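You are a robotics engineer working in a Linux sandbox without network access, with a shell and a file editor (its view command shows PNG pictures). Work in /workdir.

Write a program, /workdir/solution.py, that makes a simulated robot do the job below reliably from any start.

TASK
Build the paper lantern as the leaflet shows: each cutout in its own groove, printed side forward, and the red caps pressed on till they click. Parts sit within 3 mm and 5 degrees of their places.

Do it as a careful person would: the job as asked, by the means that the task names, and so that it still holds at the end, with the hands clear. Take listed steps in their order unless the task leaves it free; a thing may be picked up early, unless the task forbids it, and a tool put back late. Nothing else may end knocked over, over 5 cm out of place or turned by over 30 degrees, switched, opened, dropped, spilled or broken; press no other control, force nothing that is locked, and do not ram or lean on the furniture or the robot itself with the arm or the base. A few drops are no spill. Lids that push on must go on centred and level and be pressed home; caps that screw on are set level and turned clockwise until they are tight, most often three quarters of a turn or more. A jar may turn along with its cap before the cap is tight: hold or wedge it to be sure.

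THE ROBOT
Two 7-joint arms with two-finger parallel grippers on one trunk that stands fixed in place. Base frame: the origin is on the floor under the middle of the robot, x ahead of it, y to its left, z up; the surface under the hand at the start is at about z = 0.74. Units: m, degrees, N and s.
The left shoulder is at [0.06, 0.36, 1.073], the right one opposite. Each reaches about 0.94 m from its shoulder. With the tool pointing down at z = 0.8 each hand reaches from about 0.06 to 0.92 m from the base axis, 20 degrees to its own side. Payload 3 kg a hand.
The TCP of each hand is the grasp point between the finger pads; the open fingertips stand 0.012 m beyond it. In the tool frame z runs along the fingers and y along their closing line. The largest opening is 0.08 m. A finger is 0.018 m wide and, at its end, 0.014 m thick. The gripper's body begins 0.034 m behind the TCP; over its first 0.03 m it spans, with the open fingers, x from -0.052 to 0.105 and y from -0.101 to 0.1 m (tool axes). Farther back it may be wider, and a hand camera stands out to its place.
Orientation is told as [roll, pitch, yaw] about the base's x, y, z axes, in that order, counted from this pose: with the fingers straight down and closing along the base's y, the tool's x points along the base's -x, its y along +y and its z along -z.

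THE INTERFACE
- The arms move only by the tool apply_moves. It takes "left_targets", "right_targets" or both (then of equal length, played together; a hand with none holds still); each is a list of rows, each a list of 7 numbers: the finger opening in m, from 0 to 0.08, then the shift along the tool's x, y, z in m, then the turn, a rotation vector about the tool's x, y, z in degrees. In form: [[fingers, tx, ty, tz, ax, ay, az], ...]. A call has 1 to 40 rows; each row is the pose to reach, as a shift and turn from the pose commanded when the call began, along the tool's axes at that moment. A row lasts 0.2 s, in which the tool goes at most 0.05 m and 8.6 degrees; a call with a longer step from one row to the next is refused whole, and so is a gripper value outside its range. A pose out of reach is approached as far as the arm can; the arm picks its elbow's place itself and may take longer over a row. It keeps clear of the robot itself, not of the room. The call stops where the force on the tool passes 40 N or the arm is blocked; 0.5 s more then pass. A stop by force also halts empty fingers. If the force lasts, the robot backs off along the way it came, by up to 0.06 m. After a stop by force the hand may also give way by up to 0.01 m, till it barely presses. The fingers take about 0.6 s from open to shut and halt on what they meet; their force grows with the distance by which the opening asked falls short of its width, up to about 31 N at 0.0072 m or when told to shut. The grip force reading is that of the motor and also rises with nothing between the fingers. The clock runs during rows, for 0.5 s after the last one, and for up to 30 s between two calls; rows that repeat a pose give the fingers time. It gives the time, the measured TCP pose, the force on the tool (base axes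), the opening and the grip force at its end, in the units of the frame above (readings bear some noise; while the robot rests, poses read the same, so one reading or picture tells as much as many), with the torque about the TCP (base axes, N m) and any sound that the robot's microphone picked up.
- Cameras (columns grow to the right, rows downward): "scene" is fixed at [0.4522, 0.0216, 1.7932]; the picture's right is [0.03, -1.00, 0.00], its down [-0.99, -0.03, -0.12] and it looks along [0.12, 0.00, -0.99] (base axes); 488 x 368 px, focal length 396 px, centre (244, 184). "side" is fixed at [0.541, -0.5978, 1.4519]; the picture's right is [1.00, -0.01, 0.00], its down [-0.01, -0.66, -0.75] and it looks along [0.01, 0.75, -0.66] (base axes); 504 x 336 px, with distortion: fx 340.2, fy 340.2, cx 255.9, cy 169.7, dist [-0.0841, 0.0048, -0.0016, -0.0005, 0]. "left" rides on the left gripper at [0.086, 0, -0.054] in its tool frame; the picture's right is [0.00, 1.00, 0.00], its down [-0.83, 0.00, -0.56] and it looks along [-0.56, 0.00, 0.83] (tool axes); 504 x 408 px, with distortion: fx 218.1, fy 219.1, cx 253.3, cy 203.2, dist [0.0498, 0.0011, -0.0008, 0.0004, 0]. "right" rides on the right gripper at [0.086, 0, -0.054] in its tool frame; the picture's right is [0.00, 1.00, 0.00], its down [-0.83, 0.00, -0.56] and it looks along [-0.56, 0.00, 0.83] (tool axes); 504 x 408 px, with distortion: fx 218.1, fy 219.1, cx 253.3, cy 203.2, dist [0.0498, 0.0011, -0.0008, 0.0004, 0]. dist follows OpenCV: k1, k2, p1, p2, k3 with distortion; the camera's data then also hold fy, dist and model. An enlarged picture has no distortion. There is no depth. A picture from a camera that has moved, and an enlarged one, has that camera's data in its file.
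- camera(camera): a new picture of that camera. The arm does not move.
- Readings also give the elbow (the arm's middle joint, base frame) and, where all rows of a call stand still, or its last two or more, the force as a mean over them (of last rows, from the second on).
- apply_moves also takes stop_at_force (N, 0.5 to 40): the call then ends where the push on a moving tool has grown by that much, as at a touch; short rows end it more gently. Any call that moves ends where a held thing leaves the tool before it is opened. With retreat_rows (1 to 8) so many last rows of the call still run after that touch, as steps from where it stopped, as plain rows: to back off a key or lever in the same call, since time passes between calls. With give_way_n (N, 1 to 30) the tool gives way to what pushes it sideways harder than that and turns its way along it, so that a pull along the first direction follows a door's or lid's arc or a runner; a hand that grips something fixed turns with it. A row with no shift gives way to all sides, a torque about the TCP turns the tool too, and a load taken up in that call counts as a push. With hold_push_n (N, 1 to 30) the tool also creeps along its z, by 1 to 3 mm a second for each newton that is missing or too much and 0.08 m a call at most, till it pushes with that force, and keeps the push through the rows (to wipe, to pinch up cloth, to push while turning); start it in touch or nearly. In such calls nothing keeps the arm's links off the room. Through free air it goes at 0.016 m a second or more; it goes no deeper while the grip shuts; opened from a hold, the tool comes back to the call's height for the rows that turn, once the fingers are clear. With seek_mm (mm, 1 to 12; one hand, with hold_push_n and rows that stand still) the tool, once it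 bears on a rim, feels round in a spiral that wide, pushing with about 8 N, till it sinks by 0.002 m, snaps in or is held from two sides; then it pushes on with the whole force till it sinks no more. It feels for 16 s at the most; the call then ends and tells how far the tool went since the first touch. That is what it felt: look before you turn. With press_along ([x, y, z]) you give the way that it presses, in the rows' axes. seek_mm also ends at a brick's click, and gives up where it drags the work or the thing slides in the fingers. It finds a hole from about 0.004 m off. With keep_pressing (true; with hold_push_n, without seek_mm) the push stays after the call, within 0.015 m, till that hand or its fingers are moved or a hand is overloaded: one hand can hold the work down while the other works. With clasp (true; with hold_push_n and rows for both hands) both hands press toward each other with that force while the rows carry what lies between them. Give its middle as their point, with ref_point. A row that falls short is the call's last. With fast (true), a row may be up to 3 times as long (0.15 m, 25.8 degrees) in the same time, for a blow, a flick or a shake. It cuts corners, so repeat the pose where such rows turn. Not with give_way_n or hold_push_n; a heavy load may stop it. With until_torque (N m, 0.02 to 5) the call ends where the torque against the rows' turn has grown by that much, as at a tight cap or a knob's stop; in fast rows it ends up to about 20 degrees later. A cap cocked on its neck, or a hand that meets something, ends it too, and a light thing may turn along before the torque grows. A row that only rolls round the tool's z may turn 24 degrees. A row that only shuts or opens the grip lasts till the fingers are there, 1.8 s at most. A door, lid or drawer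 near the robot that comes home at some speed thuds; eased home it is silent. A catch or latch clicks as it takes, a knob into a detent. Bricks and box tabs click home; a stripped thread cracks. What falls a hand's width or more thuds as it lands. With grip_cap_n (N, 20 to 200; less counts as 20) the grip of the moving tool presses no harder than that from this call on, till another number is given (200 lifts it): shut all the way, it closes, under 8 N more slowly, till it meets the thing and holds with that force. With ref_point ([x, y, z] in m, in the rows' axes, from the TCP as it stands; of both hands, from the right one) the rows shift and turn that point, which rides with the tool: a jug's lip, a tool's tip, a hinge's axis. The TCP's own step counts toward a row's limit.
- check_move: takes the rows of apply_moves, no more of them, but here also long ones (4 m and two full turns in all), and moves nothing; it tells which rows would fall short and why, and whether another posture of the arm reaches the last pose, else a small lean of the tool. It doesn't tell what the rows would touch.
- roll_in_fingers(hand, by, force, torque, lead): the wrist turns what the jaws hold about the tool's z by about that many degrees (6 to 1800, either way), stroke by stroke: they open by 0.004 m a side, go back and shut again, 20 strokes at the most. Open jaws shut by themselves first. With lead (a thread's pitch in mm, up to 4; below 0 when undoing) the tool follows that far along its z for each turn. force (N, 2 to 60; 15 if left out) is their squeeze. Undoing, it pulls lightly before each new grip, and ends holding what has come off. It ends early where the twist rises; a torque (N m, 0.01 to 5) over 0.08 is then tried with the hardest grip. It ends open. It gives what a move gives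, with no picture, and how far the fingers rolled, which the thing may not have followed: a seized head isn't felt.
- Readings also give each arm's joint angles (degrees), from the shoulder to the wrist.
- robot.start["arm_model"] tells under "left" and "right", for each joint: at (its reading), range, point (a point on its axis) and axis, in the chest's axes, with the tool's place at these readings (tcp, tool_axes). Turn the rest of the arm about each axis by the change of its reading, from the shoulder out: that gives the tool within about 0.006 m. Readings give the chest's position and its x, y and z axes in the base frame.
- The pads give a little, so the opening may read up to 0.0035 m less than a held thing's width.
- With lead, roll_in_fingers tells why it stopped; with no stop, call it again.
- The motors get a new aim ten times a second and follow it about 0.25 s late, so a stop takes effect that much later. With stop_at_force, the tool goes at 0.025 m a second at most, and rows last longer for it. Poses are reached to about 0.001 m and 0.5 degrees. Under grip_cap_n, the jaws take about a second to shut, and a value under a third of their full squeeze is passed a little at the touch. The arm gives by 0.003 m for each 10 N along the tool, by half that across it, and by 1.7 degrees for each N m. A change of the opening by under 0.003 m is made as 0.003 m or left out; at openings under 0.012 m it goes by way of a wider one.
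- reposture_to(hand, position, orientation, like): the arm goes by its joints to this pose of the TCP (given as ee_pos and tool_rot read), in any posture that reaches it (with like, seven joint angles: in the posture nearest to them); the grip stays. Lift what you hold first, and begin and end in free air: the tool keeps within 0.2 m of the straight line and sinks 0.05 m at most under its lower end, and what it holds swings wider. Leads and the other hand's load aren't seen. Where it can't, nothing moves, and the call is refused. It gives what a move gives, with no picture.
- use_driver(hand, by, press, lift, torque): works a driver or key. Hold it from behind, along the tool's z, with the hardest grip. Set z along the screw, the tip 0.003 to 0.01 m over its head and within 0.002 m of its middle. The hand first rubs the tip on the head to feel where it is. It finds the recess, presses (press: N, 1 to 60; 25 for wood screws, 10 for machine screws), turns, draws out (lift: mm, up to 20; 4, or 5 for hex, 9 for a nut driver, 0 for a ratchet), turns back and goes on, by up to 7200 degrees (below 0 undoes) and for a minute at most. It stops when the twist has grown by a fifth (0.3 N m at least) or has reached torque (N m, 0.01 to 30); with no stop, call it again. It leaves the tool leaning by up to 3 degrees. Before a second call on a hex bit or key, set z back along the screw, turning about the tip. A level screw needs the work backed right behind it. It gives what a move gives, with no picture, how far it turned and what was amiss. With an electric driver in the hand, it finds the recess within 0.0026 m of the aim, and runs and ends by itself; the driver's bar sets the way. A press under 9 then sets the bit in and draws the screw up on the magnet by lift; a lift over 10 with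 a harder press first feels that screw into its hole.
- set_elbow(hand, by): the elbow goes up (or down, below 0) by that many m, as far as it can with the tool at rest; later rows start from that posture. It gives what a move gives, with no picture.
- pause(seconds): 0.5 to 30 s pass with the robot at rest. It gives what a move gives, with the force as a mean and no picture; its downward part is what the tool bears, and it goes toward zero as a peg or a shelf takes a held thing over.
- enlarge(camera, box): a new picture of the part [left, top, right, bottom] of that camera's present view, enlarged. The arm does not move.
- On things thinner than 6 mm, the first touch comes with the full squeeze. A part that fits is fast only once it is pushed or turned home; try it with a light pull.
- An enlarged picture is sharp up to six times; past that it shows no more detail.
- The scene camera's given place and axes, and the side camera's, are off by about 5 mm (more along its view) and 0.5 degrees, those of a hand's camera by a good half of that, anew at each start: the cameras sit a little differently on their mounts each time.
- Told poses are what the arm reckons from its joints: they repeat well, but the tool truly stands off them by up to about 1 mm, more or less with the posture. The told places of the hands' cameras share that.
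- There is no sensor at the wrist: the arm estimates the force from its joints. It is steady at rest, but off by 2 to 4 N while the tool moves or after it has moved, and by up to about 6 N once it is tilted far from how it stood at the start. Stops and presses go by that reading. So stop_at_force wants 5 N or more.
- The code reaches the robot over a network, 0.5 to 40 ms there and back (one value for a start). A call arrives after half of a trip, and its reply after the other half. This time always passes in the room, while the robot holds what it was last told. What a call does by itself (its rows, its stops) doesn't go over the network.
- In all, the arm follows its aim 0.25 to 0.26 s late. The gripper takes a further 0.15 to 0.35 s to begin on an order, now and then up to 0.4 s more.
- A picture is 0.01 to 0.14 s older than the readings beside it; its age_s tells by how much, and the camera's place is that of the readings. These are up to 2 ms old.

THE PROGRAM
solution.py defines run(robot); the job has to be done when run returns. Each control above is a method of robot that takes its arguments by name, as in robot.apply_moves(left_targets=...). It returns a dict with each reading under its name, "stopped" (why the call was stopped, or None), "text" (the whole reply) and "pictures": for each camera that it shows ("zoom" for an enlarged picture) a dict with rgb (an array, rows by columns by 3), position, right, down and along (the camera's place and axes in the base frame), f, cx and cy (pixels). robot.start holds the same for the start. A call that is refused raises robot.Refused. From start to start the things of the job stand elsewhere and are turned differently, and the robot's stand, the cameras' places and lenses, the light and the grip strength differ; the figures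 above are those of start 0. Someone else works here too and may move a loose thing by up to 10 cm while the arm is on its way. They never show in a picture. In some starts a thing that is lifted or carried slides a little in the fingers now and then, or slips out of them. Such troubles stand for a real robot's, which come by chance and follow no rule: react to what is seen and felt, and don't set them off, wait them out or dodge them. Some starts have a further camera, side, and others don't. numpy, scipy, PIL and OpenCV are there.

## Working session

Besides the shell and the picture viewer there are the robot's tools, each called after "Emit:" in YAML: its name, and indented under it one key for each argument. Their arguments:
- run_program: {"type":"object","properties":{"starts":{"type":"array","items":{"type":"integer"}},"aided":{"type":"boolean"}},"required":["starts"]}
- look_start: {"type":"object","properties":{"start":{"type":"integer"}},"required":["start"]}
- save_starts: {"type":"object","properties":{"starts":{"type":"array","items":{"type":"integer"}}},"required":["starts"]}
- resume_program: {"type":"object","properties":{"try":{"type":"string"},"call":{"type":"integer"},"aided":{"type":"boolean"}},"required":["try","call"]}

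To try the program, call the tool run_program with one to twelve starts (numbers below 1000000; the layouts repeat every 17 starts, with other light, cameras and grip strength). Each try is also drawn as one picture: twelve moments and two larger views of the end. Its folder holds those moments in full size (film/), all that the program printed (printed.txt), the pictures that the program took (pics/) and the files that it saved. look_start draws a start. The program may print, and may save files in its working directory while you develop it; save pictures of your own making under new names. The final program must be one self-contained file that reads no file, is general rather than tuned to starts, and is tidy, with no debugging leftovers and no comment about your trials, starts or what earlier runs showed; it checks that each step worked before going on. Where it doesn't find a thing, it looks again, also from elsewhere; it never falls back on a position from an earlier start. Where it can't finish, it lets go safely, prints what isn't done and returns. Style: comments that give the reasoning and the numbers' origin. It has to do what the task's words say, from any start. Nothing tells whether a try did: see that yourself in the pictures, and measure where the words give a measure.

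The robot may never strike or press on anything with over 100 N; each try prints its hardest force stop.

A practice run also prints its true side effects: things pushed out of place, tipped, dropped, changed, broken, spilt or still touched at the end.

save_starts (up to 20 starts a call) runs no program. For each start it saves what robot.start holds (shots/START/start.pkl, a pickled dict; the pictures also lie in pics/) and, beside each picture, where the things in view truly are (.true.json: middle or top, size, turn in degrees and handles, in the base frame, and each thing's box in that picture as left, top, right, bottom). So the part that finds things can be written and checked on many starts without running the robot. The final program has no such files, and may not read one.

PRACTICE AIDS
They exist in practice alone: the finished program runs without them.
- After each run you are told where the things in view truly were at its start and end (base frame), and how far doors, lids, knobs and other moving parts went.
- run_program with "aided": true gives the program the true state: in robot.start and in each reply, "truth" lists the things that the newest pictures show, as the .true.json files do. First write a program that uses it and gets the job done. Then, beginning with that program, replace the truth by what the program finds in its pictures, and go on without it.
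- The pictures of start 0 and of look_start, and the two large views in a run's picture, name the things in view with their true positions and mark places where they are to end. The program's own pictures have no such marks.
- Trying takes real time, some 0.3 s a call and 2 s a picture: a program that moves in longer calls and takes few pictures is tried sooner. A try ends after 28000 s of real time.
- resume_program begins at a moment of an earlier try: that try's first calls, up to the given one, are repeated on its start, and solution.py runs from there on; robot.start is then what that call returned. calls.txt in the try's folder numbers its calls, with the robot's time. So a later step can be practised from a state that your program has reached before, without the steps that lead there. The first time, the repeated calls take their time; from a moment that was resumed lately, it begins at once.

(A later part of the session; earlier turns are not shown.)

```bash
cd /workdir; cat src/30_vision.py src/35_search.py
```

```text
# ----------------------------------------------------------------------------------------------
# Pictures, and fitting shapes to their edges
# ----------------------------------------------------------------------------------------------

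# Where a hand's camera is told to sit (tool axes); its x is the picture's right, its z the view.
MOUNT = pose((0.086, 0.0, -0.05405), turn((0, -34.22, 0)) @ turn((0, 0, 90)))


class Body:
    """A shape with a pose: in the base frame, or in the tool frame of the hand that holds it.

    `slack` says how far a fit may move it from `prior`: three shifts (mm) and three turns
    (degrees) along its own axes."""

    def __init__(self, shape, T, slack=None, hand=None, name=""):
        self.shape, self.T, self.hand, self.name = shape, T, hand, name
        self.prior, self.slack = T, slack
        self.support = self.seen = 0.0
        self.colour = None

    @property
    def middle(self):
        return apply(self.T, self.shape.bounds.mean(0))

    def loosen(self, slack, T=None):
        self.T = self.prior = self.T if T is None else T
        self.slack = slack
        return self

    def nudge(self, step):
        self.T = self.T @ pose(step[:3], turn(np.degrees(step[3:])))


class View:
    """An undistorted picture with its camera. For a hand's camera, `mount` is a Body in the tool frame."""

    def __init__(self, picture, mount=None, blockers=()):
        self.rgb = np.asarray(picture["rgb"])[..., :3]
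        self.smooth = cv2.GaussianBlur(self.rgb.astype(np.float32), (0, 0), 0.7)
        self.f, self.centre = float(picture["f"]), np.array([picture["cx"], picture["cy"]], float)
        self.size = np.array(self.rgb.shape[1::-1])
        axes = np.column_stack([picture[k] for k in ("right", "down", "along")])
        told = pose(picture["position"], Rotation.from_matrix(axes).as_matrix())
        self.mount, self.blockers, self.tensors = mount, list(blockers), {}
        # The told pose of the tool is a Body too, so that a fit can allow for its small errors.
        self.carrier = Body(None, told @ inverse(MOUNT) if mount else told)

    @property
    def camera(self):
        return self.carrier.T @ self.mount.T if self.mount else self.carrier.T

    def place(self, body):
        """A body's pose in the base frame when the picture was taken."""
        return self.carrier.T @ body.T if body.hand else body.T

    def project(self, points):
        """Pixels and depths of points in the base frame."""
        local = apply(inverse(self.camera), points)
        depth = np.maximum(local[..., 2], 1e-3)
        return local[..., :2] / depth[..., None] * self.f + self.centre, depth

    def on_level(self, pixels, z):
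        """Where the lines of sight through these pixels meet the level z."""
        flat = (np.asarray(pixels, float) - self.centre) / self.f
        rays = np.concatenate([flat, np.ones_like(flat[..., :1])], -1) @ self.camera[:3, :3].T
        eye = self.camera[:3, 3]
        return eye + rays * ((z - eye[2]) / np.minimum(rays[..., 2], -1e-3))[..., None]

    def edge_tensor(self, blur_px):
        """Direction and (saturated) strength of the colour edges, spread over so many pixels."""
        if blur_px not in self.tensors:
            gx, gy = (cv2.Sobel(self.smooth, cv2.CV_32F, *d) / 8 for d in ((1, 0), (0, 1)))
            tensor = np.dstack([(gx * gx).sum(2), (gx * gy).sum(2), (gy * gy).sum(2)])
            tensor /= tensor[..., :1] + tensor[..., 2:] + 10.0 ** 2
            self.tensors[blur_px] = cv2.GaussianBlur(tensor, (0, 0), blur_px)
        return self.tensors[blur_px]

    def inside(self, pixels, margin=3):
        return np.all((pixels > margin) & (pixels < self.size - 1 - margin), -1)

    def visible(self, points, others=(), grow=1.0 * MM, own=None):
        """Which points (of the body `own`) lie in the picture, behind neither the hand nor other bodies."""
        shown = self.inside(self.project(points)[0])
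        for body in dict.fromkeys(b for b in [*self.blockers, *others] if b is not own):
            into = inverse(self.place(body))
            shown[shown] = ~body.shape.hides(apply(into, self.camera[:3, 3]), apply(into, points[shown]), grow)
        return shown


def sample(image, pixels):
    """Bilinear look-up at an array of (column, row)."""
    flat = pixels.reshape(-1, 2).astype(np.float32)
    count = len(flat)
    flat = np.resize(flat, (count // 1024 + 1, 1024, 2))
    values = cv2.remap(image, flat, None, cv2.INTER_LINEAR, borderMode=cv2.BORDER_REPLICATE)
    return values.reshape((-1,) + image.shape[2:])[:count].reshape(pixels.shape[:-1] + image.shape[2:])


class Outline:
    """The points on a body's edges that a view should show, and where it does show edges near them."""

    def __init__(self, view, body, others, spacing_px=7.0, grow=1.0 * MM):
        self.view, self.body = view, body
        T, shape = view.place(body), body.shape
        points, edge = shape.outline(apply(inverse(T), view.camera[:3, 3]), spacing_px / view.f)
        shown = view.visible(apply(T, points), others, grow, body)
        self.points, self.edge = points[shown], edge[shown]
        self.tangents = unit(shape.b[self.edge] - shape.a[self.edge])

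    def in_picture(self):
        T = self.view.place(self.body)
        pixels, depth = self.view.project(apply(T, self.points))
        ahead = self.view.project(apply(T, self.points + 1e-4 * self.tangents))[0]
        along = unit(ahead - pixels)
        return pixels, depth, along, along[:, ::-1] * (1, -1)

    def measure(self, reach):
        """Look across each point, up to `reach` (m; 2.5 px at least), for a step in colour."""
        pixels, depth, along, self.normals = self.in_picture()
        span = np.clip(reach * self.view.f / depth, 2.5, 40)
        steps = np.arange(-np.ceil(span.max()) - 2, np.ceil(span.max()) + 2.1, 0.5)
        grid = pixels[:, None] + steps[:, None] * self.normals[:, None]
        profile = sum(sample(self.view.smooth, grid + k * along[:, None]) for k in (-2, -1, 0, 1, 2)) / 5
        slope = np.linalg.norm(profile[:, 2:] - profile[:, :-2], axis=2)    # levels per pixel
        left, mid, right, steps = slope[:, :-2], slope[:, 1:-1], slope[:, 2:], steps[2:-2]
        peak = (mid >= left) & (mid > right) & (np.abs(steps) <= span[:, None])
        merit = peak * np.sqrt(np.minimum(mid, 40)) * np.exp(-0.7 * (steps / span[:, None]) ** 2)
        i, j = np.arange(len(pixels)), merit.argmax(1)
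        bend = np.minimum(left[i, j] - 2 * mid[i, j] + right[i, j], -1e-6)
        offset = steps[j] + 0.25 * np.clip((left[i, j] - right[i, j]) / bend, -1, 1)
        self.found = pixels + offset[:, None] * self.normals
        # Grain alone gives slopes of up to about 2 levels a pixel; from 8 on an edge is beyond doubt.
        self.quality = np.clip((mid[i, j] - 2) / 6, 0, 1) * peak[i, j]
        # Points on one edge share their errors, so a long edge counts as no more than four.
        self.share = np.minimum(1, 4 / np.bincount(self.edge)[self.edge])

    def residuals(self):
        """Distances (m) from the edges found, their noise, the points, and d(distance)/d(point)."""
        view = self.view
        points = apply(view.place(self.body), self.points)
        pixels, depth = view.project(points)
        slant = np.sum(self.normals * (pixels - view.centre), 1) / view.f
        gradient = np.c_[self.normals, -slant] @ view.camera[:3, :3].T
        scale = depth / view.f
        noise = np.hypot(0.4 * scale, 0.12 * MM)    # 0.4 px in the picture, 0.12 mm in the shapes
        return np.sum(self.normals * (pixels - self.found), 1) * scale, noise, points, gradient


def solve(outlines, free, reach):
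    """One robust Gauss-Newton step on the poses of the free bodies."""
    column = {id(b): slice(6 * i, 6 * i + 6) for i, b in enumerate(free)}
    H, g = np.zeros((6 * len(free),) * 2), np.zeros(6 * len(free))
    for body in free:
        slack = np.r_[np.array(body.slack[:3]) * MM, np.radians(body.slack[3:])]
        off = inverse(body.prior) @ body.T
        H[column[id(body)], column[id(body)]] += np.diag(slack ** -2)
        g[column[id(body)]] += np.r_[off[:3, 3], np.radians(rotvec(off))] / slack ** 2
    for o in outlines:
        r, noise, points, gradient = o.residuals()
        movers = [(o.body, o.view.place(o.body), 1), (o.view.mount, o.view.camera, -1)]
        if not o.body.hand:
            movers.append((o.view.carrier, o.view.carrier.T, -1))
        J = np.zeros((len(r), len(g)))
        for body, T, sign in movers:
            if id(body) in column:
                J[:, column[id(body)]] = sign * np.c_[gradient @ T[:3, :3],
                                                      np.cross(points - T[:3, 3], gradient) @ T[:3, :3]]
        weight = o.quality * o.share / noise ** 2 / (1 + (r / np.maximum(2 * noise, reach / 2)) ** 2) ** 2
        H += J.T @ (J * weight[:, None])
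        g += J.T @ (weight * r)
    step = -np.linalg.solve(H, g)
    for body in free:
        body.nudge(step[column[id(body)]])


def fit(views, bodies, others=(), reaches=(4, 2, 1, 0.5), also_free=()):
    """Move the bodies onto the edges in the views, looking ever less far (mm).

    Each body's `support` is then the part of its visible outline that lies on an edge."""
    free = [b for b in [*bodies, *also_free] if b.slack is not None]
    outlines = []
    for reach in np.array(reaches) * MM:
        outlines = [Outline(v, b, [*bodies, *others], grow=min(reach, 1.5 * MM)) for v in views for b in bodies]
        outlines = [o for o in outlines if len(o.points)]
        for o in outlines:
            o.measure(reach)
        for _ in range(3):
            solve(outlines, free, reach)
    for body in bodies:
        hits = [np.zeros(0)]
        for o in outlines:
            if o.body is body:
                r, noise = o.residuals()[:2]
                hits.append((np.abs(r) < 2.5 * noise) & (o.quality > 0.15))
        hits = np.concatenate(hits)
        body.seen, body.support = len(hits), hits.sum() / max(len(hits), 1)
    return outlines


def edge_scores(view, body, moves, blur, others=()):
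    """How well the body's outline lies on edges after each of many small moves (4 x 4, its own axes)."""
    outline = Outline(view, body, others, spacing_px=10.0)
    if len(outline.points) < 8:
        return np.zeros(len(moves))
    _, depth, _, normals = outline.in_picture()
    nx, ny = normals.T
    blur_px = max(1.0, round(2 * blur * MM * view.f / np.median(depth)) / 2)
    placed = view.place(body) @ moves
    pixels = view.project(outline.points @ placed[:, :3, :3].transpose(0, 2, 1) + placed[:, None, :3, 3])[0]
    xx, xy, yy = np.moveaxis(sample(view.edge_tensor(blur_px), pixels), -1, 0)
    across = xx * nx * nx + 2 * xy * nx * ny + yy * ny * ny
    # An edge along the outline counts for it, one across it (clutter) against it.
    # Long edges count with the root of their length, so that short ones are heard too.
    weight = np.bincount(outline.edge)[outline.edge] ** -0.5
    return ((1.5 * across - 0.5 * (xx + yy)) * view.inside(pixels)) @ weight / weight.sum()


def grid_moves(x=(0,), y=(0,), z=(0,), about_x=(0,), about_y=(0,), about_z=(0,)):
    """All combinations of these shifts (mm) and turns (degrees), as poses."""
    grid = np.array(list(itertools.product(x, y, z, about_x, about_y, about_z)), float)
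    moves = turns_about(Rotation.from_rotvec(grid[:, 3:], degrees=True), np.zeros(3))
    moves[:, :3, 3] += grid[:, :3] * MM
    return moves


def spread(limit, step):
    return np.arange(-round(limit / step), round(limit / step) + 1) * step


def snap(views, body, moves, blur, others=()):
    """Make the one of these moves after which the body fits the views best, give or take `blur` mm."""
    scores = sum(edge_scores(v, body, moves, blur, others) for v in views)
    body.T = body.T @ moves[scores.argmax()]
    return scores.max() / len(views)

class PlanView:
    """Pictures redrawn as from straight above, for finding a shape wherever and however it is turned."""

    CELL, CORNER, CELLS = 2 * MM, np.array([0.25, -0.6]), (400, 640)    # what the two arms reach

    def __init__(self, views):
        self.views, self.spectra = views, {}
        self.places = self.CORNER + np.stack(np.indices(self.CELLS), -1) * self.CELL

    def redrawn(self, view, z):
        """The picture as if all of it lay at the level z, and which cells it covers."""
        points = np.dstack([self.places, np.full(self.CELLS, z)])
        pixels = view.project(points)[0]
        coarse = view.visible(points[2::4, 2::4].reshape(-1, 3), grow=3 * MM).reshape(np.array(self.CELLS) // 4)
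        return sample(view.smooth, pixels), np.kron(ndimage.binary_erosion(coarse), np.ones((4, 4), bool))

    def spectrum(self, z):
        """Edges at the level z, as complex numbers of twice their direction: so both sides of a
        line agree, and edges that cross (the mat's grid, clutter) cancel."""
        key = round(z / MM)
        if key not in self.spectra:
            field, count = 0, 0.5
            for view in self.views:
                image, covered = self.redrawn(view, z)
                g = (cv2.Sobel(image, cv2.CV_32F, 0, 1) + 1j * cv2.Sobel(image, cv2.CV_32F, 1, 0)) / 8
                field = field + covered * (g * g).sum(2) / ((np.abs(g) ** 2).sum(2) + 10.0 ** 2)
                count = count + covered
            self.spectra[key] = fft.fft2(ndimage.gaussian_filter(field / count, 1.3).astype(np.complex64))
        return self.spectra[key]

    def search(self, shape, z, yaws, count):
        """The upright poses at which the shape's level rims lie best on edges, best first."""
        rim = shape.sharp & (np.abs(shape.a[:, 2] - shape.b[:, 2]) < 1e-6) & (
            np.maximum(shape.n1[:, 2], shape.n2[:, 2]) > 0.9)
        a, b = shape.a[rim], shape.b[rim]
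        counts = np.ceil(np.linalg.norm(b - a, axis=1) / self.CELL).astype(int)
        along = np.concatenate([(np.arange(c) + 0.5) / c for c in counts])
        steps = np.repeat(b - a, counts, axis=0)
        points = np.repeat(a, counts, axis=0) + along[:, None] * steps
        normals = -np.exp(2j * np.arctan2(steps[:, 1], steps[:, 0]))
        weights = np.linalg.norm(steps, axis=1) / np.repeat(counts, counts)
        levels = np.round(points[:, 2], 4)
        best, best_yaw = np.full(self.CELLS, -1.0), np.zeros(self.CELLS)
        for yaw in yaws:
            cells = np.round(apply(upright(0, 0, 0, yaw), points)[:, :2] / self.CELL).astype(int)
            product = 0
            for level in np.unique(levels):
                here, template = levels == level, np.zeros(self.CELLS, np.complex64)
                np.add.at(template, tuple(cells[here].T), (weights * normals)[here] * np.exp(2j * np.radians(yaw)))
                product = product + self.spectrum(z + level) * np.conj(fft.fft2(template))
            score = fft.ifft2(product).real / weights.sum()
            best_yaw[score > best], best = yaw, np.maximum(best, score)
        peaks = np.argwhere(best == ndimage.maximum_filter(best, 9))
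        peaks = sorted(map(tuple, peaks), key=lambda cell: -best[cell])[:count]
        return [upright(*self.places[cell], z, best_yaw[cell]) for cell in peaks]
```

```bash
cd /workdir; cat src/40_arm.py src/45_kinds.py
```

```text
# ----------------------------------------------------------------------------------------------
# One arm: reach, moves, grip and camera
# ----------------------------------------------------------------------------------------------

# From robot.start["arm_model"]: shoulder to elbow, elbow to wrist, and the wrist's place,
# which is so far behind the TCP and so far off the tool's axis.
UPPER_ARM, FOREARM, WRIST_BEHIND, WRIST_ASIDE = 0.3266, 0.3928, 0.207, 0.088
FOLDED = 0.212    # from shoulder to wrist with the elbow at the end of its range
FOREARM_KINK = 12.1    # degrees between the forearm's roll axis and the line from elbow to wrist
WIDE_OPEN = 0.08


class Trouble(Exception):
    """A step didn't work and may be tried again. `lost` is the body that has to be found anew, if any."""

    def __init__(self, message, lost=None):
        super().__init__(message)
        self.lost = lost


class Hand:
    def __init__(self, robot, side):
        self.robot, self.side = robot, side
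        self.sign = 1 if side == "left" else -1
        model, self.lens = robot.start["arm_model"][side], robot.start["pictures"][side]
        self.shoulder = np.add(model["point"][0], robot.start["chest position"])
        self.roll_range = model["range"][6]
        self.mount = Body(None, MOUNT, (3, 3, 3, 0.4, 0.4, 0.4))    # the camera's stated error
        self.base = np.eye(4)    # brings this arm's told poses into line with the other's
        self.reply = robot.start
        self.opening = min(self.width, WIDE_OPEN)
        self.held, self.held_width, self.clicks = None, 0.0, 0
        self.offset = np.eye(4)    # from the readings to the poses that the pictures tell
        self.T = self.reading()
        self.sync(View(self.lens, self.mount))

    @property
    def width(self):
        return self.reply[self.side + "_width"]

    @property
    def wound_up(self):
        """Straight moves let the first and third joints creep against each other, till the elbow sticks out."""
        first, _, third = self.reply[self.side + "_joint angles"][:3]
        return max(abs(first), abs(third)) > 85

    def reading(self):
        R = Rotation.from_euler("xyz", self.reply[self.side + "_tool_rot"], degrees=True).as_matrix()
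        return pose(self.reply[self.side + "_ee_pos"] + self.offset[:3, 3], R @ FINGERS_DOWN @ self.offset[:3, :3])

    def sync(self, view):
        """Things are measured from the poses that the pictures tell, so bring the readings into line with those."""
        seen = view.carrier.T
        self.T = pose(self.T[:3, 3] + seen[:3, 3] - self.reading()[:3, 3], seen[:3, :3])
        self.offset = np.eye(4)
        told = self.reading()
        self.offset = pose(seen[:3, 3] - told[:3, 3], told[:3, :3].T @ seen[:3, :3])

    def spare_reach(self, T):
        """By how much (m) the arm could stretch further at this pose."""
        local = T[:3, :3].T @ (T[:3, 3] - self.shoulder) - (0, 0, WRIST_BEHIND)
        return UPPER_ARM + FOREARM - np.hypot(np.hypot(*local[:2]) - WRIST_ASIDE, local[2])

    def posture(self, T):
        """With the elbow up: the wrist's place, its bend, how far that is turned away from downward,
        and how far its roll is from an end (degrees)."""
        z = T[:3, 2]
        flange = T[:3, 3] - WRIST_BEHIND * z
        forearm = flange - self.shoulder
        for _ in range(4):
            aside = unit(forearm - z * (forearm @ z))
            wrist = flange - WRIST_ASIDE * aside
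            line = wrist - self.shoulder
            span = np.linalg.norm(line)
            cosine = (span ** 2 + FOREARM ** 2 - UPPER_ARM ** 2) / (2 * span * FOREARM)
            dip = np.arccos(np.clip(cosine, -1, 1)) + np.radians(FOREARM_KINK)
            line /= span
            forearm = np.cos(dip) * line - np.sin(dip) * unit(UP - line * line[2])
        roll = self.sign * np.degrees(np.arctan2(-aside @ T[:3, 1], -aside @ T[:3, 0]))
        low, high = self.roll_range
        swivel = angle_between(np.cross(forearm, z), np.cross(UP, line))
        return wrist, angle_between(forearm, z), swivel, (high - low) / 2 - abs(wrap(roll - (low + high) / 2))

    def strain(self, T):
        """A cost that grows as the arm nears full stretch, the end of a joint or a straight wrist."""
        spare = self.spare_reach(T) / MM
        if spare < 1.5:
            return np.inf
        wrist, bend, swivel, roll = self.posture(T)
        if roll < 4 or not 12 < bend < 165 or swivel > 125 or np.linalg.norm(wrist - self.shoulder) < FOLDED + 0.03:
            return np.inf
        near_ends = max(0, 30 - roll) + max(0, 30 - bend) + max(0, swivel - 90)
        return 0.2 * max(0, 20 - spare) + 0.1 * near_ends + (165 - roll) / 200

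    def within_reach(self, T, spare=1 * MM):
        """The pose, drawn in level toward the shoulder if the arm is too short for it."""
        for _ in range(4):
            lack = spare - self.spare_reach(T)
            if lack > 0:
                T = shifted(T, lack * unit((self.shoulder - T[:3, 3]) * (1, 1, 0)))
        return T

    def twist(self, T):
        """The tool's turn about its own axis, counted so that it never wraps within the wrist's range."""
        level = swing(T[:3, 2], -UP) @ T[:3, :3] @ FINGERS_DOWN
        toward = T[:3, 3] - self.shoulder
        middle = np.degrees(np.arctan2(toward[1], toward[0])) + self.sign * np.mean(self.roll_range)
        return middle + wrap(heading(level) - middle)

    def line(self, A, B, step=0.04):
        """Poses from A (left out) to B: a straight line, turning the way that the wrist can."""
        (ta, tb), za = (self.twist(A), self.twist(B)), A[:3, 2]
        if gap(A, B)[1] < 20:
            tb = ta + wrap(tb - ta)
        lean = rotvec(swing(za, B[:3, 2]))
        count = int(max(gap(A, B)[0] / step, (abs(tb - ta) + 1.5 * np.linalg.norm(lean)) / 8)) + 1
        return [pose(A[:3, 3] + t * (B[:3, 3] - A[:3, 3]),
                     swing(-UP, turn(t * lean) @ za) @ turn((0, 0, ta + t * (tb - ta))) @ FINGERS_DOWN)
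                for t in np.arange(1, count + 1) / count]

    def play(self, poses, **options):
        """One call of apply_moves. False if it was stopped or fell short."""
        back = inverse(self.T)
        rows = [[float(v) for v in (self.opening, *(back @ T)[:3, 3], *rotvec(back @ T))] for T in poses]
        try:
            self.reply = self.robot.apply_moves(**{self.side + "_targets": rows}, **options)
        except self.robot.Refused as refusal:
            raise Trouble(f"a move was refused ({refusal})")
        arrived = not self.reply["stopped"] and "out of reach" not in self.reply["text"]
        self.clicks += any(sound in str(self.reply.get("heard")) for sound in ("snap", "click"))
        # Each call misses its aim by a fresh 0.3 mm or so, while the next one's rows count from the aim.
        # So after a short move the aim is the better guess of where they start, after a long one the reading.
        miss = poses[-1][:3, 3] - self.reading()[:3, 3]
        trust = max(0.0, 0.75 - gap(self.T, poses[-1])[0] / 0.2) * (arrived and np.linalg.norm(miss) < 2 * MM)
        self.T = shifted(self.reading(), trust * miss)
        self.check_load()
        return arrived

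    def reposture(self, T, like):
        """Go to the pose by the joints, into the posture nearest to these angles. False if the arm can't."""
        orientation = Rotation.from_matrix(T[:3, :3] @ FINGERS_DOWN).as_euler("xyz", degrees=True)
        try:
            self.reply = self.robot.reposture_to(hand=self.side, position=T[:3, 3].tolist(),
                                                 orientation=orientation.tolist(), like=[float(a) for a in like])
        except self.robot.Refused:
            return False
        self.T = self.reading()
        self.check_load()
        return not self.reply["stopped"]

    def check_load(self):
        if self.held and (self.width < self.held_width / 2 - 1 * MM or "left the tool" in self.reply["text"]):
            part = self.forget_load()
            raise Trouble(f"the {part.name} slipped out of the fingers", part)

    def forget_load(self):
        part, self.held = self.held, None
        part.T, part.hand = self.T @ part.T, None
        return part

    def move(self, *goals, step=0.04, rest=0, **options):
        """Go straight from goal to goal and rest at the last for so many rows. False if it didn't get there."""
        way = [T for A, B in zip((self.T, *goals), goals) for T in self.line(A, B, step)]
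        poses = [self.within_reach(T) for T in way + way[-1:] * rest]
        # 20 rows turn by 160 degrees at most.
        size = 20 if max(gap(self.T, T)[1] for T in goals) > 20 or len(poses) > 40 else 40
        return all(self.play(poses[i:i + size], **options) for i in range(0, len(poses), size))

    def set_opening(self, opening, **options):
        self.opening = opening
        self.play([self.T], **options)

    def bodies(self):
        """The hand as the other one has to see it."""
        return [Body(gripper_shape(round(self.width / 2 / MM)), self.reading()), Body(HAND_REST, self.reading())]

    def look(self, points=None, margin=12):
        """A picture from where the hand is, enlarged to just hold these points (base frame)."""
        lens = self.lens
        size = np.array(lens["rgb"].shape[1::-1], float)
        low, high = np.zeros(2), size
        if points is not None:
            local = apply(inverse(self.T @ self.mount.T), points)
            flat = np.clip(local[:, :2] / np.maximum(local[:, 2:], 0.01), -1.3, 1.3)
            flat *= 1 + lens.get("dist", [0])[0] * np.sum(flat ** 2, 1, keepdims=True)
            pixels = np.clip(flat * lens["f"] + (lens["cx"], lens["cy"]), 0, size)
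            # Past six times, enlarging adds no detail.
            part = size * np.clip(np.max((np.ptp(pixels, axis=0) + 2 * margin) / size), 1 / 6, 1)
            low = np.clip((pixels.min(0) + pixels.max(0) - part) / 2, 0, size - part)
            high = low + part
        reply = self.robot.enlarge(camera=self.side, box=[int(round(v)) for v in (*low, *high)])
        gripper = Body(gripper_shape(round(self.width / 2 / MM * 4) / 4), np.eye(4), hand=self)
        view = View(reply["pictures"]["zoom"], self.mount, [gripper] + [self.held] * bool(self.held))
        view.carrier.T = self.base @ view.carrier.T
        self.sync(view)
        return view


class Room:
    """A map of how high things stand. Nothing on the table overhangs, so where a hand is clear of
    this map, so is its way straight up."""

    CELL, CORNER, CELLS = 2 * MM, np.array([0.0, -0.8]), (650, 850)
    MARGINS = (2, 4, 8, 14)    # mm

    def __init__(self, bodies, table):
        heights = np.full(self.CELLS, table, np.float32)
        pieces = [apply(body.T, solid.corners) for body in bodies for solid in body.shape.solids]
        for corners in sorted(pieces, key=lambda c: c[:, 2].max()):
            cells = np.round((corners[:, 1::-1] - self.CORNER[::-1]) / self.CELL * 16).astype(np.int32)
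            cv2.fillConvexPoly(heights, cv2.convexHull(cells), float(corners[:, 2].max()), shift=4)
        self.grown = [cv2.dilate(heights, cv2.getStructuringElement(cv2.MORPH_ELLIPSE, (m + 1, m + 1)))
                      for m in self.MARGINS]

    def heights(self, points, grown=0):
        cells = np.clip(np.round((points[:, :2] - self.CORNER) / self.CELL).astype(int), 0, np.array(self.CELLS) - 1)
        return self.grown[grown][cells[:, 0], cells[:, 1]]

    def margin(self, points, loose):
        """The widest of the margins (mm) that the points keep. Those not `loose` (fingertips)
        are meant to come close to what is under them."""
        kept = 0
        for i, margin in enumerate(self.MARGINS):
            if np.any(points[:, 2] - np.where(loose, margin, 0.5) * MM < self.heights(points, i)):
                break
            kept = margin
        return kept

    def clearance(self, hand, T, opening):
        """The margin that a hand, with its wrist, keeps at a pose."""
        own = hand_skin(round(opening / 2 / MM))
        points = np.vstack([apply(T, own), hand.posture(T)[0] + WRIST_BALL])
        return self.margin(points, np.r_[own[:, 2] < 0, np.ones(len(WRIST_BALL), bool)])


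WRIST_BALL = lathe([(25, -68), (55, -45), (72, 0)], sides=16).skin(8 * MM)


@functools.lru_cache(maxsize=None)
def hand_skin(half):
    return np.vstack([gripper_shape(half).skin, HAND_REST.skin])

# ----------------------------------------------------------------------------------------------
# How each kind of part is held
# ----------------------------------------------------------------------------------------------

def tool_at(x, z, spin, lean):
    """The tool's pose in a part's axes. It leans about its closing line; above 0 lifts the camera."""
    return pose((x * MM, 0, z * MM), turn((0, 0, spin)) @ FINGERS_DOWN @ turn((0, lean, 0)))


def tip_depth(lean):
    """How far (mm) the lowest corner of a fingertip, which is 18 wide, lies under the TCP."""
    return FINGERTIP * np.cos(np.radians(lean)) + 9 * abs(np.sin(np.radians(lean)))


def spins(step):
    return [(upright(0, 0, 0, a), 0.0) for a in range(0, 360, step)]


@dataclasses.dataclass(eq=False)
class Kind:
    shape: Shape
    width: float        # mm between the pads
    room: float         # mm more than that are opened to take it
    grips: list         # (tool's pose in the part's axes, cost)
    turns: list         # (pose, cost): how else the part may be thought to stand when it is taken
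    entry: float        # mm above its seat at which it meets the frame
    slack: tuple        # how far a close look may correct its pose (see Body)


def card_grips():
    """By the top bar, the TCP 3 mm under the edge. The camera lies in the card's plane and sees
    its lower corner only from beyond its end, so the hand goes toward one end."""
    grips = []
    for side, offset, lean in itertools.product((0, 180), (15, 25, 35, 45, 55, 0, -15, -30, -45), spread(24, 8)):
        G = upright(0, 0, 0, side) @ tool_at(-offset, CARD_HEIGHT - 15 + tip_depth(lean), 0, lean)
        blind = abs((G @ MOUNT)[0, 3]) < (CARD_HALF + 15) * MM
        grips.append((G, 0.08 * abs(offset - 15) + 0.15 * abs(lean) + 12 * blind))
    return grips


# A card can rock by 2.5 degrees in its stand's slot. Taking it rocked gains 5 mm of reach a degree.
ROCKED = [(pose(rotation=turn((a, 0, 0))), 0.8 * abs(a)) for a in (0, -1.2, 1.2, -2.4, 2.4)]
CARDS = Kind(CARD, 2.06, 20, card_grips(), ROCKED, WALL_TOP - FLOOR, (2, 2, 1, 1.5, 0.5, 1))
# The fingertips stay 2.5 mm above a ring's rim, 2 mm above the roof's plate, 2.5 mm above a cap's foot.
TEALIGHTS = Kind(TEALIGHT, 36.9, 14, [(tool_at(0, 8.5 + tip_depth(a), 0, a), 0.1 * abs(a)) for a in spread(32, 8)],
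                 spins(10), RING_TOP - FLOOR, (2, 2, 2, 5, 5, 0.01))
ROOFS = Kind(ROOF, 26, 16, [(tool_at(0, 9 + tip_depth(a), spin, a), 0.2 * abs(a) + 3 * abs(np.cos(np.radians(spin))))
                            for a in spread(16, 8) for spin in range(0, 180, 15)],
             spins(180), PIN_TOP - WALL_TOP, (2, 2, 2, 2, 2, 2))
CAPS = Kind(CAP, 18, 12, [(tool_at(0, 2.5 + tip_depth(a), 0, a), 0.3 * abs(a)) for a in spread(24, 6)],
            spins(10), PIN_TOP - WALL_TOP - ROOF_PLATE, (2, 2, 1, 1, 1, 0.01))


def odd_card_grips(name):
    """For a card that lies anyhow: by its faces anywhere round its rim, or across a bar with one finger
    in its window. A bar is taken with the fingertips flush with its far face, as it may lie on something."""
    rim = [((x, 0, z), (0, 0, inward)) for x in spread(60, 20) for z, inward in ((0, 1), (CARD_HEIGHT, -1))]
    rim += [((s * CARD_HALF, 0, z), (-s, 0, 0)) for z in np.arange(15, 91, 12.5) for s in (-1, 1)]
    grips = []
    for (edge, inward), s in itertools.product(np.array(rim), (-1, 1)):
        normal = np.array([0, s, 0])
        toward = pose(edge * MM, np.column_stack([np.cross(normal, inward), normal, inward]))
        for lean in spread(45, 15):
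            grips.append((toward @ pose((0, 0, (15 - tip_depth(lean)) * MM), turn((0, lean, 0))), 0.03 * abs(lean), 2.06))
        depths = [in_window(name, *(edge + d * inward)[::2]) for d in range(40)]
        bar = next((d for d in range(26) if depths[d] >= 0), None)
        if bar and depths[bar + 13] > 11:    # the finger, opened by 6, fits into the window
            for closing, lean in itertools.product((inward, -inward), spread(45, 15)):
                onto = pose((edge + bar / 2 * inward) * MM, np.column_stack([np.cross(closing, normal), closing, normal]))
                grips.append((onto @ pose((0, 0, -tip_depth(lean) * MM), turn((0, lean, 0))), 2 + 0.2 * abs(lean), bar))
    return [(G, cost, width) for G, cost, width in grips
            if HAND_REST.outside(apply(inverse(G), CARD.skin)).min() > 5 * MM
            and gripper_shape(0).solids[0].outside(apply(inverse(G), CARD.skin)).min() > 3 * MM]


def odd_round_grips(kind):
    """Across a tealight or cap from any side. To stand it up again, the hand can lean by 50 degrees with
    the camera up or by 25 with it down; what lean is left over costs."""
    return [(tool_at(0, 10, spin, lean) @ pose((x * MM, 0, -back * MM)),
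             0.02 * abs(lean) + 0.2 * max(0, lean - 50, -lean - 25) + 0.3 * abs(x) + 0.2 * back, kind.width)
            for spin in range(0, 360, 10) for lean in range(-105, 121, 15) for x in (-6, 0, 6) for back in (0, 4, 8)]


class Part(Body):
    """A thing to be built in. `seat` is its pose in the frame's axes once it is; `slot` is a card's pose
    in the axes of its `stand` till it is taken; `rested_at` is where it was taken from."""

    def __init__(self, kind, T, name):
        super().__init__(kind.shape, T, kind.slack, name=name)
        self.kind, self.seat, self.stand, self.slot = kind, None, None, None
        self.rested_at = T
        self.shown = self.clicked = self.odd_grip = False

    def odd_grips(self):
        """(Tool's pose, cost, width in mm) of grips that won't do for setting it in, but for getting hold of it."""
        if self.kind is ROOFS:
            return [(spin @ G, cost, ROOFS.width) for G, cost in ROOFS.grips for spin, _ in ROOFS.turns]
        return odd_card_grips(self.name) if self.kind is CARDS else odd_round_grips(self.kind)

    def look_alikes(self, T):
        """The poses that its colour can't tell from this one: a roof's other side up, a round part turned anyhow."""
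        if self.kind is CARDS:
            return [T]
        middle = self.patches()[0].mean(0)
        if self.kind is ROOFS:
            return [T, T @ turns_about(Rotation.from_euler("x", [180], degrees=True), middle)[0]]
        angles = [(0, 0), (180, 0), *itertools.product((45, 90, 135), range(0, 360, 45))]
        return pose(apply(T, middle) - middle) @ turns_about(Rotation.from_euler("xz", angles, degrees=True), middle)

    def patches(self):
        """Points spread evenly over its surface, and their normals."""
        if self.shape is CARD:
            cells = itertools.product(spread(72.7, 4.55), (-1, 1), np.arange(2.3, CARD_HEIGHT, 4.52))
            points = np.array([(x, y, z) for x, y, z in cells if in_window(self.name, x, z) < 0])
            return points * MM, points * (0, 1, 0)
        spacing = np.ptp(self.shape.bounds, axis=0).max() / 16
        points = evenly(np.vstack([s.skin(spacing / 3) for s in self.shape.solids]), spacing)
        steps = np.eye(3) * 0.2 * MM
        slopes = np.stack([self.shape.outside(points + d) - self.shape.outside(points - d) for d in steps], 1) / (0.4 * MM)
        bare = np.linalg.norm(slopes, axis=1) > 0.6    # not where two of its solids meet
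        return points[bare], unit(slopes[bare])
```

```bash
cd /workdir; cat src/47_colour.py src/50_bench.py
```

```text
# ----------------------------------------------------------------------------------------------
# Finding a part by its colour, however it lies
# ----------------------------------------------------------------------------------------------

TABLE_TOP = Body(Shape([box(-2000, 3000, -3000, 3000, -50, 0)]), pose((0, 0, TABLE)))


def shares(rgb):
    """The shares of red and green in a colour."""
    return rgb[..., :2] / rgb.sum(-1, keepdims=True)


def tint(rgb):
    """Those shares and the log of the brightness, each in units of how much it varies with light and camera."""
    rgb = np.asarray(rgb, np.float32) + 1
    return np.concatenate([shares(rgb) / np.float32([0.02, 0.015]), np.log(rgb.sum(-1, keepdims=True)) / 0.5], -1)


def colour_in(view, body, others=()):
    """A body's usual colour in a picture."""
    points = apply(body.T, evenly(body.shape.skin, 4 * MM))
    shown = view.visible(points, [body], -0.1 * MM) & view.visible(points, others)
    return np.median(sample(view.smooth, view.project(points[shown])[0]), 0)


class Clue:
    """Where a picture (at half its size) has a part's colour rather than that of the known body that
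    belongs there: 1 if so, 0 where it can't tell, else only -0.3, so that thin bars survive blurring.
    Only lines of sight that pass through a ball (middle, radius) can speak for the part."""

    def __init__(self, view, colour, bodies, ball):
        self.view, self.blurred = view, {}
        pixels = np.stack(np.meshgrid(*(np.arange(0, n, 2) for n in view.size)), -1)
        size, pixels = pixels.shape[:2], pixels.reshape(-1, 2)
        ends = apply(view.camera, 2 * np.c_[(pixels - view.centre) / view.f, np.ones(len(pixels))])    # 2 m deep
        depths = {}
        for body in [TABLE_TOP, *bodies, *view.blockers]:
            into = inverse(view.place(body))
            way = body.shape.entry(apply(into, view.camera[:3, 3]), apply(into, ends), 0.5 * MM)
            depths[body] = 2 * way.reshape(size)
        solid = [body for body in depths if body.shape is not CARD]
        self.depth = np.min([depths[body] for body in solid], 0)
        seen, own = tint(view.smooth[::2, ::2]), tint(colour)
        away = np.linalg.norm(seen - own, axis=2)
        # Strong colours vary more. Where the known body looks like the part, the picture tells nothing.
        usual = 2 * (3 + 0.25 * np.linalg.norm((own - tint((1, 1, 1)))[:2])) - away
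        telling = np.ones(size)
        for body, depth in depths.items():
            shows = (depth <= self.depth) & (depth < 2)
            if not shows.any():
                continue
            near = ndimage.binary_dilation(shows, iterations=2)
            typical = np.median(seen[shows], 0) if body.colour is None else tint(body.colour)
            unusual = np.linalg.norm(seen - typical, axis=2)
            if body.shape is CARD:    # it may hide the part, or show it through its window
                telling[near & (unusual < away)] = 0
            else:
                usual[near] = np.minimum(usual, unusual)[near]
                telling[near] = np.clip(telling[near], 0, max(0, np.linalg.norm(typical - own) / 2 - 0.3))
        eye = view.camera[:3, 3]
        through = np.linalg.norm(np.cross(unit(ends - eye), ball[0] - eye), axis=1).reshape(size) < ball[1]
        self.likeness = (np.clip((usual - away) / 2, -0.3, through) * telling).astype(np.float32)

    def coverage(self, poses, points, normals, blur):
        """The likeness, blurred over so many mm, summed over the silhouette of these points at each pose."""
        view = self.view
        local = (inverse(view.camera) @ poses)[:, :3].astype(np.float32)
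        x, y, z = placed = np.moveaxis(local[..., :3] @ points.T + local[..., 3:], 1, 0)
        facing = -np.sum(placed * np.moveaxis(local[..., :3] @ normals.T, 1, 0), 0)
        z = np.maximum(z, 0.01)
        sigma = np.clip(round(blur * MM * view.f / np.median(z[:, 0])) / 2, 0.3, 30)
        if (sigma, blur) not in self.blurred:
            softened = cv2.GaussianBlur(self.likeness, (0, 0), sigma)
            self.blurred[sigma, blur] = np.dstack([softened, self.depth + (4 + blur) * MM]).astype(np.float32)
        column, row = ((v / z * view.f + float(c)) / 2 for v, c in zip((x, y), view.centre))
        likeness, limit = cv2.split(cv2.remap(self.blurred[sigma, blur], column, row, cv2.INTER_LINEAR))
        # A patch's area in the picture; held in check close to the camera, where few points would count for all.
        return np.mean(likeness * (z < limit) * np.maximum(facing, 0) / np.maximum(z, 0.2) ** 3, 1)

    def guesses(self, points, count, rng):
        """Random poses with one of these points behind a pixel of the colour, mostly low over what is known there."""
        weight = np.maximum(cv2.blur(self.likeness, (2, 2)), 0).ravel().astype(float) ** 3 + 1e-9
        row, column = np.unravel_index(rng.choice(len(weight), count, p=weight / weight.sum()), self.likeness.shape)
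        rays = np.c_[(2 * np.c_[column, row] - self.view.centre) / self.view.f, np.ones(count)]
        depth = self.depth[row, column] - np.ptp(points, axis=0).max() * rng.random(count) ** 2
        poses = turns_about(Rotation.random(count, rng), np.zeros(3))
        poses[:, :3, 3] = apply(self.view.camera, rays * depth[:, None])
        poses[:, :3, 3] -= np.einsum("nij,nj->ni", poses[:, :3, :3], rng.choice(points, count))
        return poses


def hunt(views, part, bodies, spot, reach, likely):
    """The poses, within reach of a spot, at which a part best explains its colour in the views:
    best first and one for each place.

    Many guesses each keep the best of 16 random changes, in ever smaller steps and ever sharper pictures."""
    points, normals = np.float32(part.patches())
    middle, size = part.shape.bounds.mean(0), np.ptp(points, axis=0).max()
    clues, rng = [Clue(view, part.colour, bodies, (spot, reach + size / 2)) for view in views], np.random.default_rng(0)
    angles = list(itertools.product(range(0, 360, 45), (0, 180)))
    flips = turns_about(Rotation.from_euler("yz", angles, degrees=True), middle)

    def merit(poses, fineness):
        some = rng.permutation(len(points))[:16 * fineness]
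        beyond = np.linalg.norm(poses[:, :3, :3] @ middle + poses[:, :3, 3] - spot, axis=1) > reach
        return sum(clue.coverage(poses, points[some], normals[some], size / MM / fineness / 2) for clue in clues) - 1e3 * beyond

    def best_of(poses, fineness, count):
        """No place gets more than a third of them, so that a patch of like colour can't take all."""
        poses = poses[np.argsort(-merit(poses, fineness))][:20 * count]
        centres = poses[:, :3, :3] @ middle + poses[:, :3, 3]
        better_nearby = np.tril(np.linalg.norm(centres - centres[:, None], axis=2) < size / 2, -1).sum(1)
        return poses[better_nearby < count / 3][:count]

    best = np.vstack([clue.guesses(points, 2000, rng) for clue in clues])
    for fineness, count, flipped in ((8, 240, 0), (16, 90, 6), (16, 45, 4), (32, 30, 2), (64, 12, 0), (128, 6, 0)):
        best = best_of(best, fineness, count)
        # The place is often right before the turn is, so the best ones also go on turned over and round.
        best = np.vstack([best, *(T @ flips[1:] for T in best[:flipped]), np.reshape(likely, (-1, 4, 4))])
        for _ in range(12):
            steps = rng.normal(size=(16 * len(best), 6)) * rng.random((16 * len(best), 1)) / fineness
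            steps[::16] = 0
            changes = turns_about(Rotation.from_rotvec(3 * steps[:, 3:]), rng.choice(points, len(steps)))
            changes[:, :3, 3] += size * steps[:, :3]
            tries = np.repeat(best, 16, axis=0) @ changes
            best = tries[16 * np.arange(len(best)) + merit(tries, fineness).reshape(-1, 16).argmax(1)]
    best = best_of(best, 128, 3)
    if part.name == "diffuser":    # it looks the same whichever way it is flipped: take the way nearest to its last
        best = [min(T @ flips[[0, 1, 8, 9]], key=lambda flipped: gap(flipped, part.T)[1]) for T in best]
    return best

# ----------------------------------------------------------------------------------------------
# What stands where, and moving the hands safely above it
# ----------------------------------------------------------------------------------------------

ON_MAT = TABLE + MAT_HEIGHT * MM
SAFE_HEIGHT = ON_MAT + (WALL_TOP + 30 + 15) * MM    # 15 mm over the finished lantern's knob
FLAT = (4, 4, 1.5, 0.3, 0.3, 2)    # slack of a thing that stands level
POSTURE = (0.3, 0.3, 0.3, 0.05, 0.05, 0.05)    # slack of a told pose of the tool
TOUCH = 8.0    # N; the force reading drifts by up to 6


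class OutOfView(Trouble):
    pass


def eye_pose(eye, yaw, pitch=0.0):
    """The tool's pose that puts its camera at `eye`; at pitch 0 that looks 34 degrees ahead of straight down."""
    R = turn((0, 0, yaw)) @ turn((0, pitch, 0)) @ FINGERS_DOWN
    return pose(eye - R @ MOUNT[:3, 3], R)


class Bench:
    def __init__(self, robot):
        self.hands = self.left, self.right = [Hand(robot, side) for side in ("left", "right")]
        self.mat = self.frame = self.keep_out = None
        self.stands, self.parts = [], []

    def other(self, hand):
        return self.left if hand is self.right else self.right

    def bodies(self, *without):
        """All that is known to stand on the table."""
        known = [self.mat, self.keep_out, self.frame, *self.stands, *self.parts]
        return [b for b in known if b and not b.hand and b not in without]

    def room(self, *without):
        return Room(self.bodies(*without), TABLE)

    def riders(self, body):
        """The parts that sit in the frame, or in a stand."""
        return [p for p in self.parts if not p.hand and (p.stand is body or body is self.frame and p.seat is not None)]

    def raised(self, hand, T, spare=0.0):
        """The pose, lifted till the hand and its load pass over everything."""
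        points = hand_skin(round(WIDE_OPEN / 2 / MM))
        if hand.held:
            points = np.vstack([points, apply(hand.held.T, hand.held.shape.bounds)])
        height = max([SAFE_HEIGHT] + [apply(p.T, p.shape.bounds)[:, 2].max() + 15 * MM for p in self.parts if not p.hand])
        return shifted(T, UP * max(0.0, height + spare - apply(T, points)[:, 2].min()))

    def rise(self, hand, spare=0.0):
        top = self.raised(hand, hand.T, spare)
        if gap(hand.T, top)[0] > 2 * MM and not hand.move(top, step=0.025) and hand.reply["stopped"]:
            raise Trouble(f"the {hand.side} hand was stopped on its way up")

    def travel(self, hand, goal, alone=True):
        """Up, and over to above the goal. The other hand first gets out of the way."""
        if alone:
            self.park(self.other(hand))
        if hand.wound_up:
            self.park(hand)
        self.rise(hand)
        way = [self.raised(hand, T) for T in hand.line(hand.T, self.raised(hand, goal))]
        if not hand.move(*way, rest=2) and hand.reply["stopped"]:
            raise Trouble(f"the {hand.side} hand was stopped on its way")

    def park(self, hand):
        """High up in front of its own shoulder. Going by the joints brings the elbow back to the top;
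        the tool may sink by 50 mm on such a way."""
        home = pose(hand.shoulder + (0.29, 0.05 * hand.sign, 0.03), FINGERS_DOWN)
        if gap(hand.T, home)[0] > 0.02 or hand.wound_up:
            self.rise(hand, 0.05)
            if not hand.reposture(home, like=(0, -50, 0, 155, 0, 75, 0)):
                hand.move(home)

    def look_at(self, body, slant=20, yaws=range(-80, 81, 20), hands=None, distance=0.28, through=None):
        """A close picture of a body, `slant` degrees off straight down, from where it shows best."""
        corners = apply(body.T, body.shape.bounds)
        samples = apply(body.T, body.shape.skin[::max(1, len(body.shape.skin) // 40)]) + 2 * MM * UP
        options = []
        for hand, yaw in itertools.product(hands or [h for h in self.hands if not h.held], yaws):
            eye = corners.mean(0) + turn((0, 0, yaw)) @ turn((0, -slant, 0)) @ UP * distance
            T = hand.within_reach(self.raised(hand, eye_pose(eye, yaw)), 5 * MM)
            seen_from = (T @ MOUNT)[:3, 3]
            hidden = np.zeros(len(samples), bool)
            for other in self.bodies(through or body, self.mat, *self.riders(through or body)):
                into = inverse(other.T)
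                hidden |= other.shape.hides(apply(into, seen_from), apply(into, samples), 2 * MM)
            cost = hand.strain(T) + 30 * hidden.mean() + 100 * np.linalg.norm(seen_from - eye)
            options.append((cost + 3 * gap(hand.T, T)[0], hand, T))
        cost, hand, T = min(options, key=lambda option: option[0])
        if cost == np.inf:
            raise OutOfView(f"no camera gets a view of the {body.name}")
        self.travel(hand, T)
        return hand.look(corners, margin=14)

    def look_around(self, part, place, distance):
        """Pictures from three sides of the place (a Body) where a part may lie."""
        views = []
        for yaws in ((-30, -10, 10, 30), (-110, -90, -70, -50), (50, 70, 90, 110)):
            with contextlib.suppress(OutOfView):
                views.append(self.look_at(place, 28, yaws, distance=distance, through=part))
        return views

    def floor_under(self, T):
        on_mat = self.mat and MAT.outside(apply(inverse(self.mat.T), [*T[:2, 3], TABLE + MM])) < 0
        return ON_MAT if on_mat else TABLE

    def note_slot(self, card):
        """A card that fell stands in a slot again if it is on edge, with its foot between a stand's posts."""
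        for stand in self.stands:
            off = inverse(stand.T) @ card.T
            x, y, z = off[:3, 3] / MM
            if abs(x) < 20 and abs(y) < 70 and STAND_FLOOR / 2 < z < STAND_TOP - 5 and off[2, 2] > 0.98:
                foot = np.array([x, round(2 * y / SLOT_PITCH) * SLOT_PITCH / 2, z]) * MM
                card.stand, card.slot = stand, pose(foot, swing(off[:3, 1], (0, np.sign(off[1, 1]), 0)) @ off[:3, :3])
                card.T = stand.T @ card.slot

    def put(self, body, T):
        """Note a new pose of a body. What sits in it goes along."""
        for part in self.riders(body):
            part.T = T @ inverse(body.T) @ part.T
        body.T = T

    def refit(self, views, body, reach=0.0, slack=None, enough=0.65):
        """Correct a standing body's pose from pictures, searching `reach` mm around; True if it is there."""
        roof = [p for p in self.riders(body) if p.kind is ROOFS]
        others, twin = self.bodies(body, *roof), Body(ROOFED_FRAME if roof else body.shape, body.T, name=body.name)
        in_slot = getattr(body, "stand", None)
        if in_slot:
            # Seen edge-on, a card is a few thin lines. Its slot holds the foot, so only its lean is open.
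            twin.T, slack, reaches = body.stand.T @ body.slot, (2, 0.4, 1, 1.5, 0.3, 0.4), (1, 0.6, 0.4)
            snap(views[-1:], twin, grid_moves(spread(4, 1), about_x=spread(5, 0.25)), 0.3, others)
        else:
            turns = np.abs(body.shape.bounds[:, :2]).max() > 0.05    # the small parts are round
            coarse, fine = spread(reach, 1.5), spread(1.5, 0.5)
            snap(views[-1:], twin, grid_moves(coarse, coarse, about_z=spread(reach / 4 * turns, 1)), 0.9, others)
            snap(views[-1:], twin, grid_moves(fine, fine, about_z=spread(0.8 * turns, 0.4)), 0.3, others)
            reaches = (1, 0.6, 0.4) if body.shape is CARD else (2.5, 1.5, 0.8, 0.4)
        # The last picture counts as it is told; those from other postures may be off by a little.
        apart = [v.carrier.loosen(POSTURE) for v in views if gap(v.carrier.T, views[-1].carrier.T)[0] > 5 * MM]
        if twin.loosen(slack or body.slack).slack is FLAT:
            twin.prior = upright(*twin.T[:2, 3], ON_MAT, heading(twin.T))
        fit(views, [twin], others, reaches, apart)
        found = twin.support > enough and twin.seen >= 12
        if found:
            # A card counts as upright in its slot. The pads will make it so: one that leans may lift its stand.
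            self.put(body, pose(twin.T[:3, 3], body.T[:3, :3]) if in_slot else twin.T)
        return found
```

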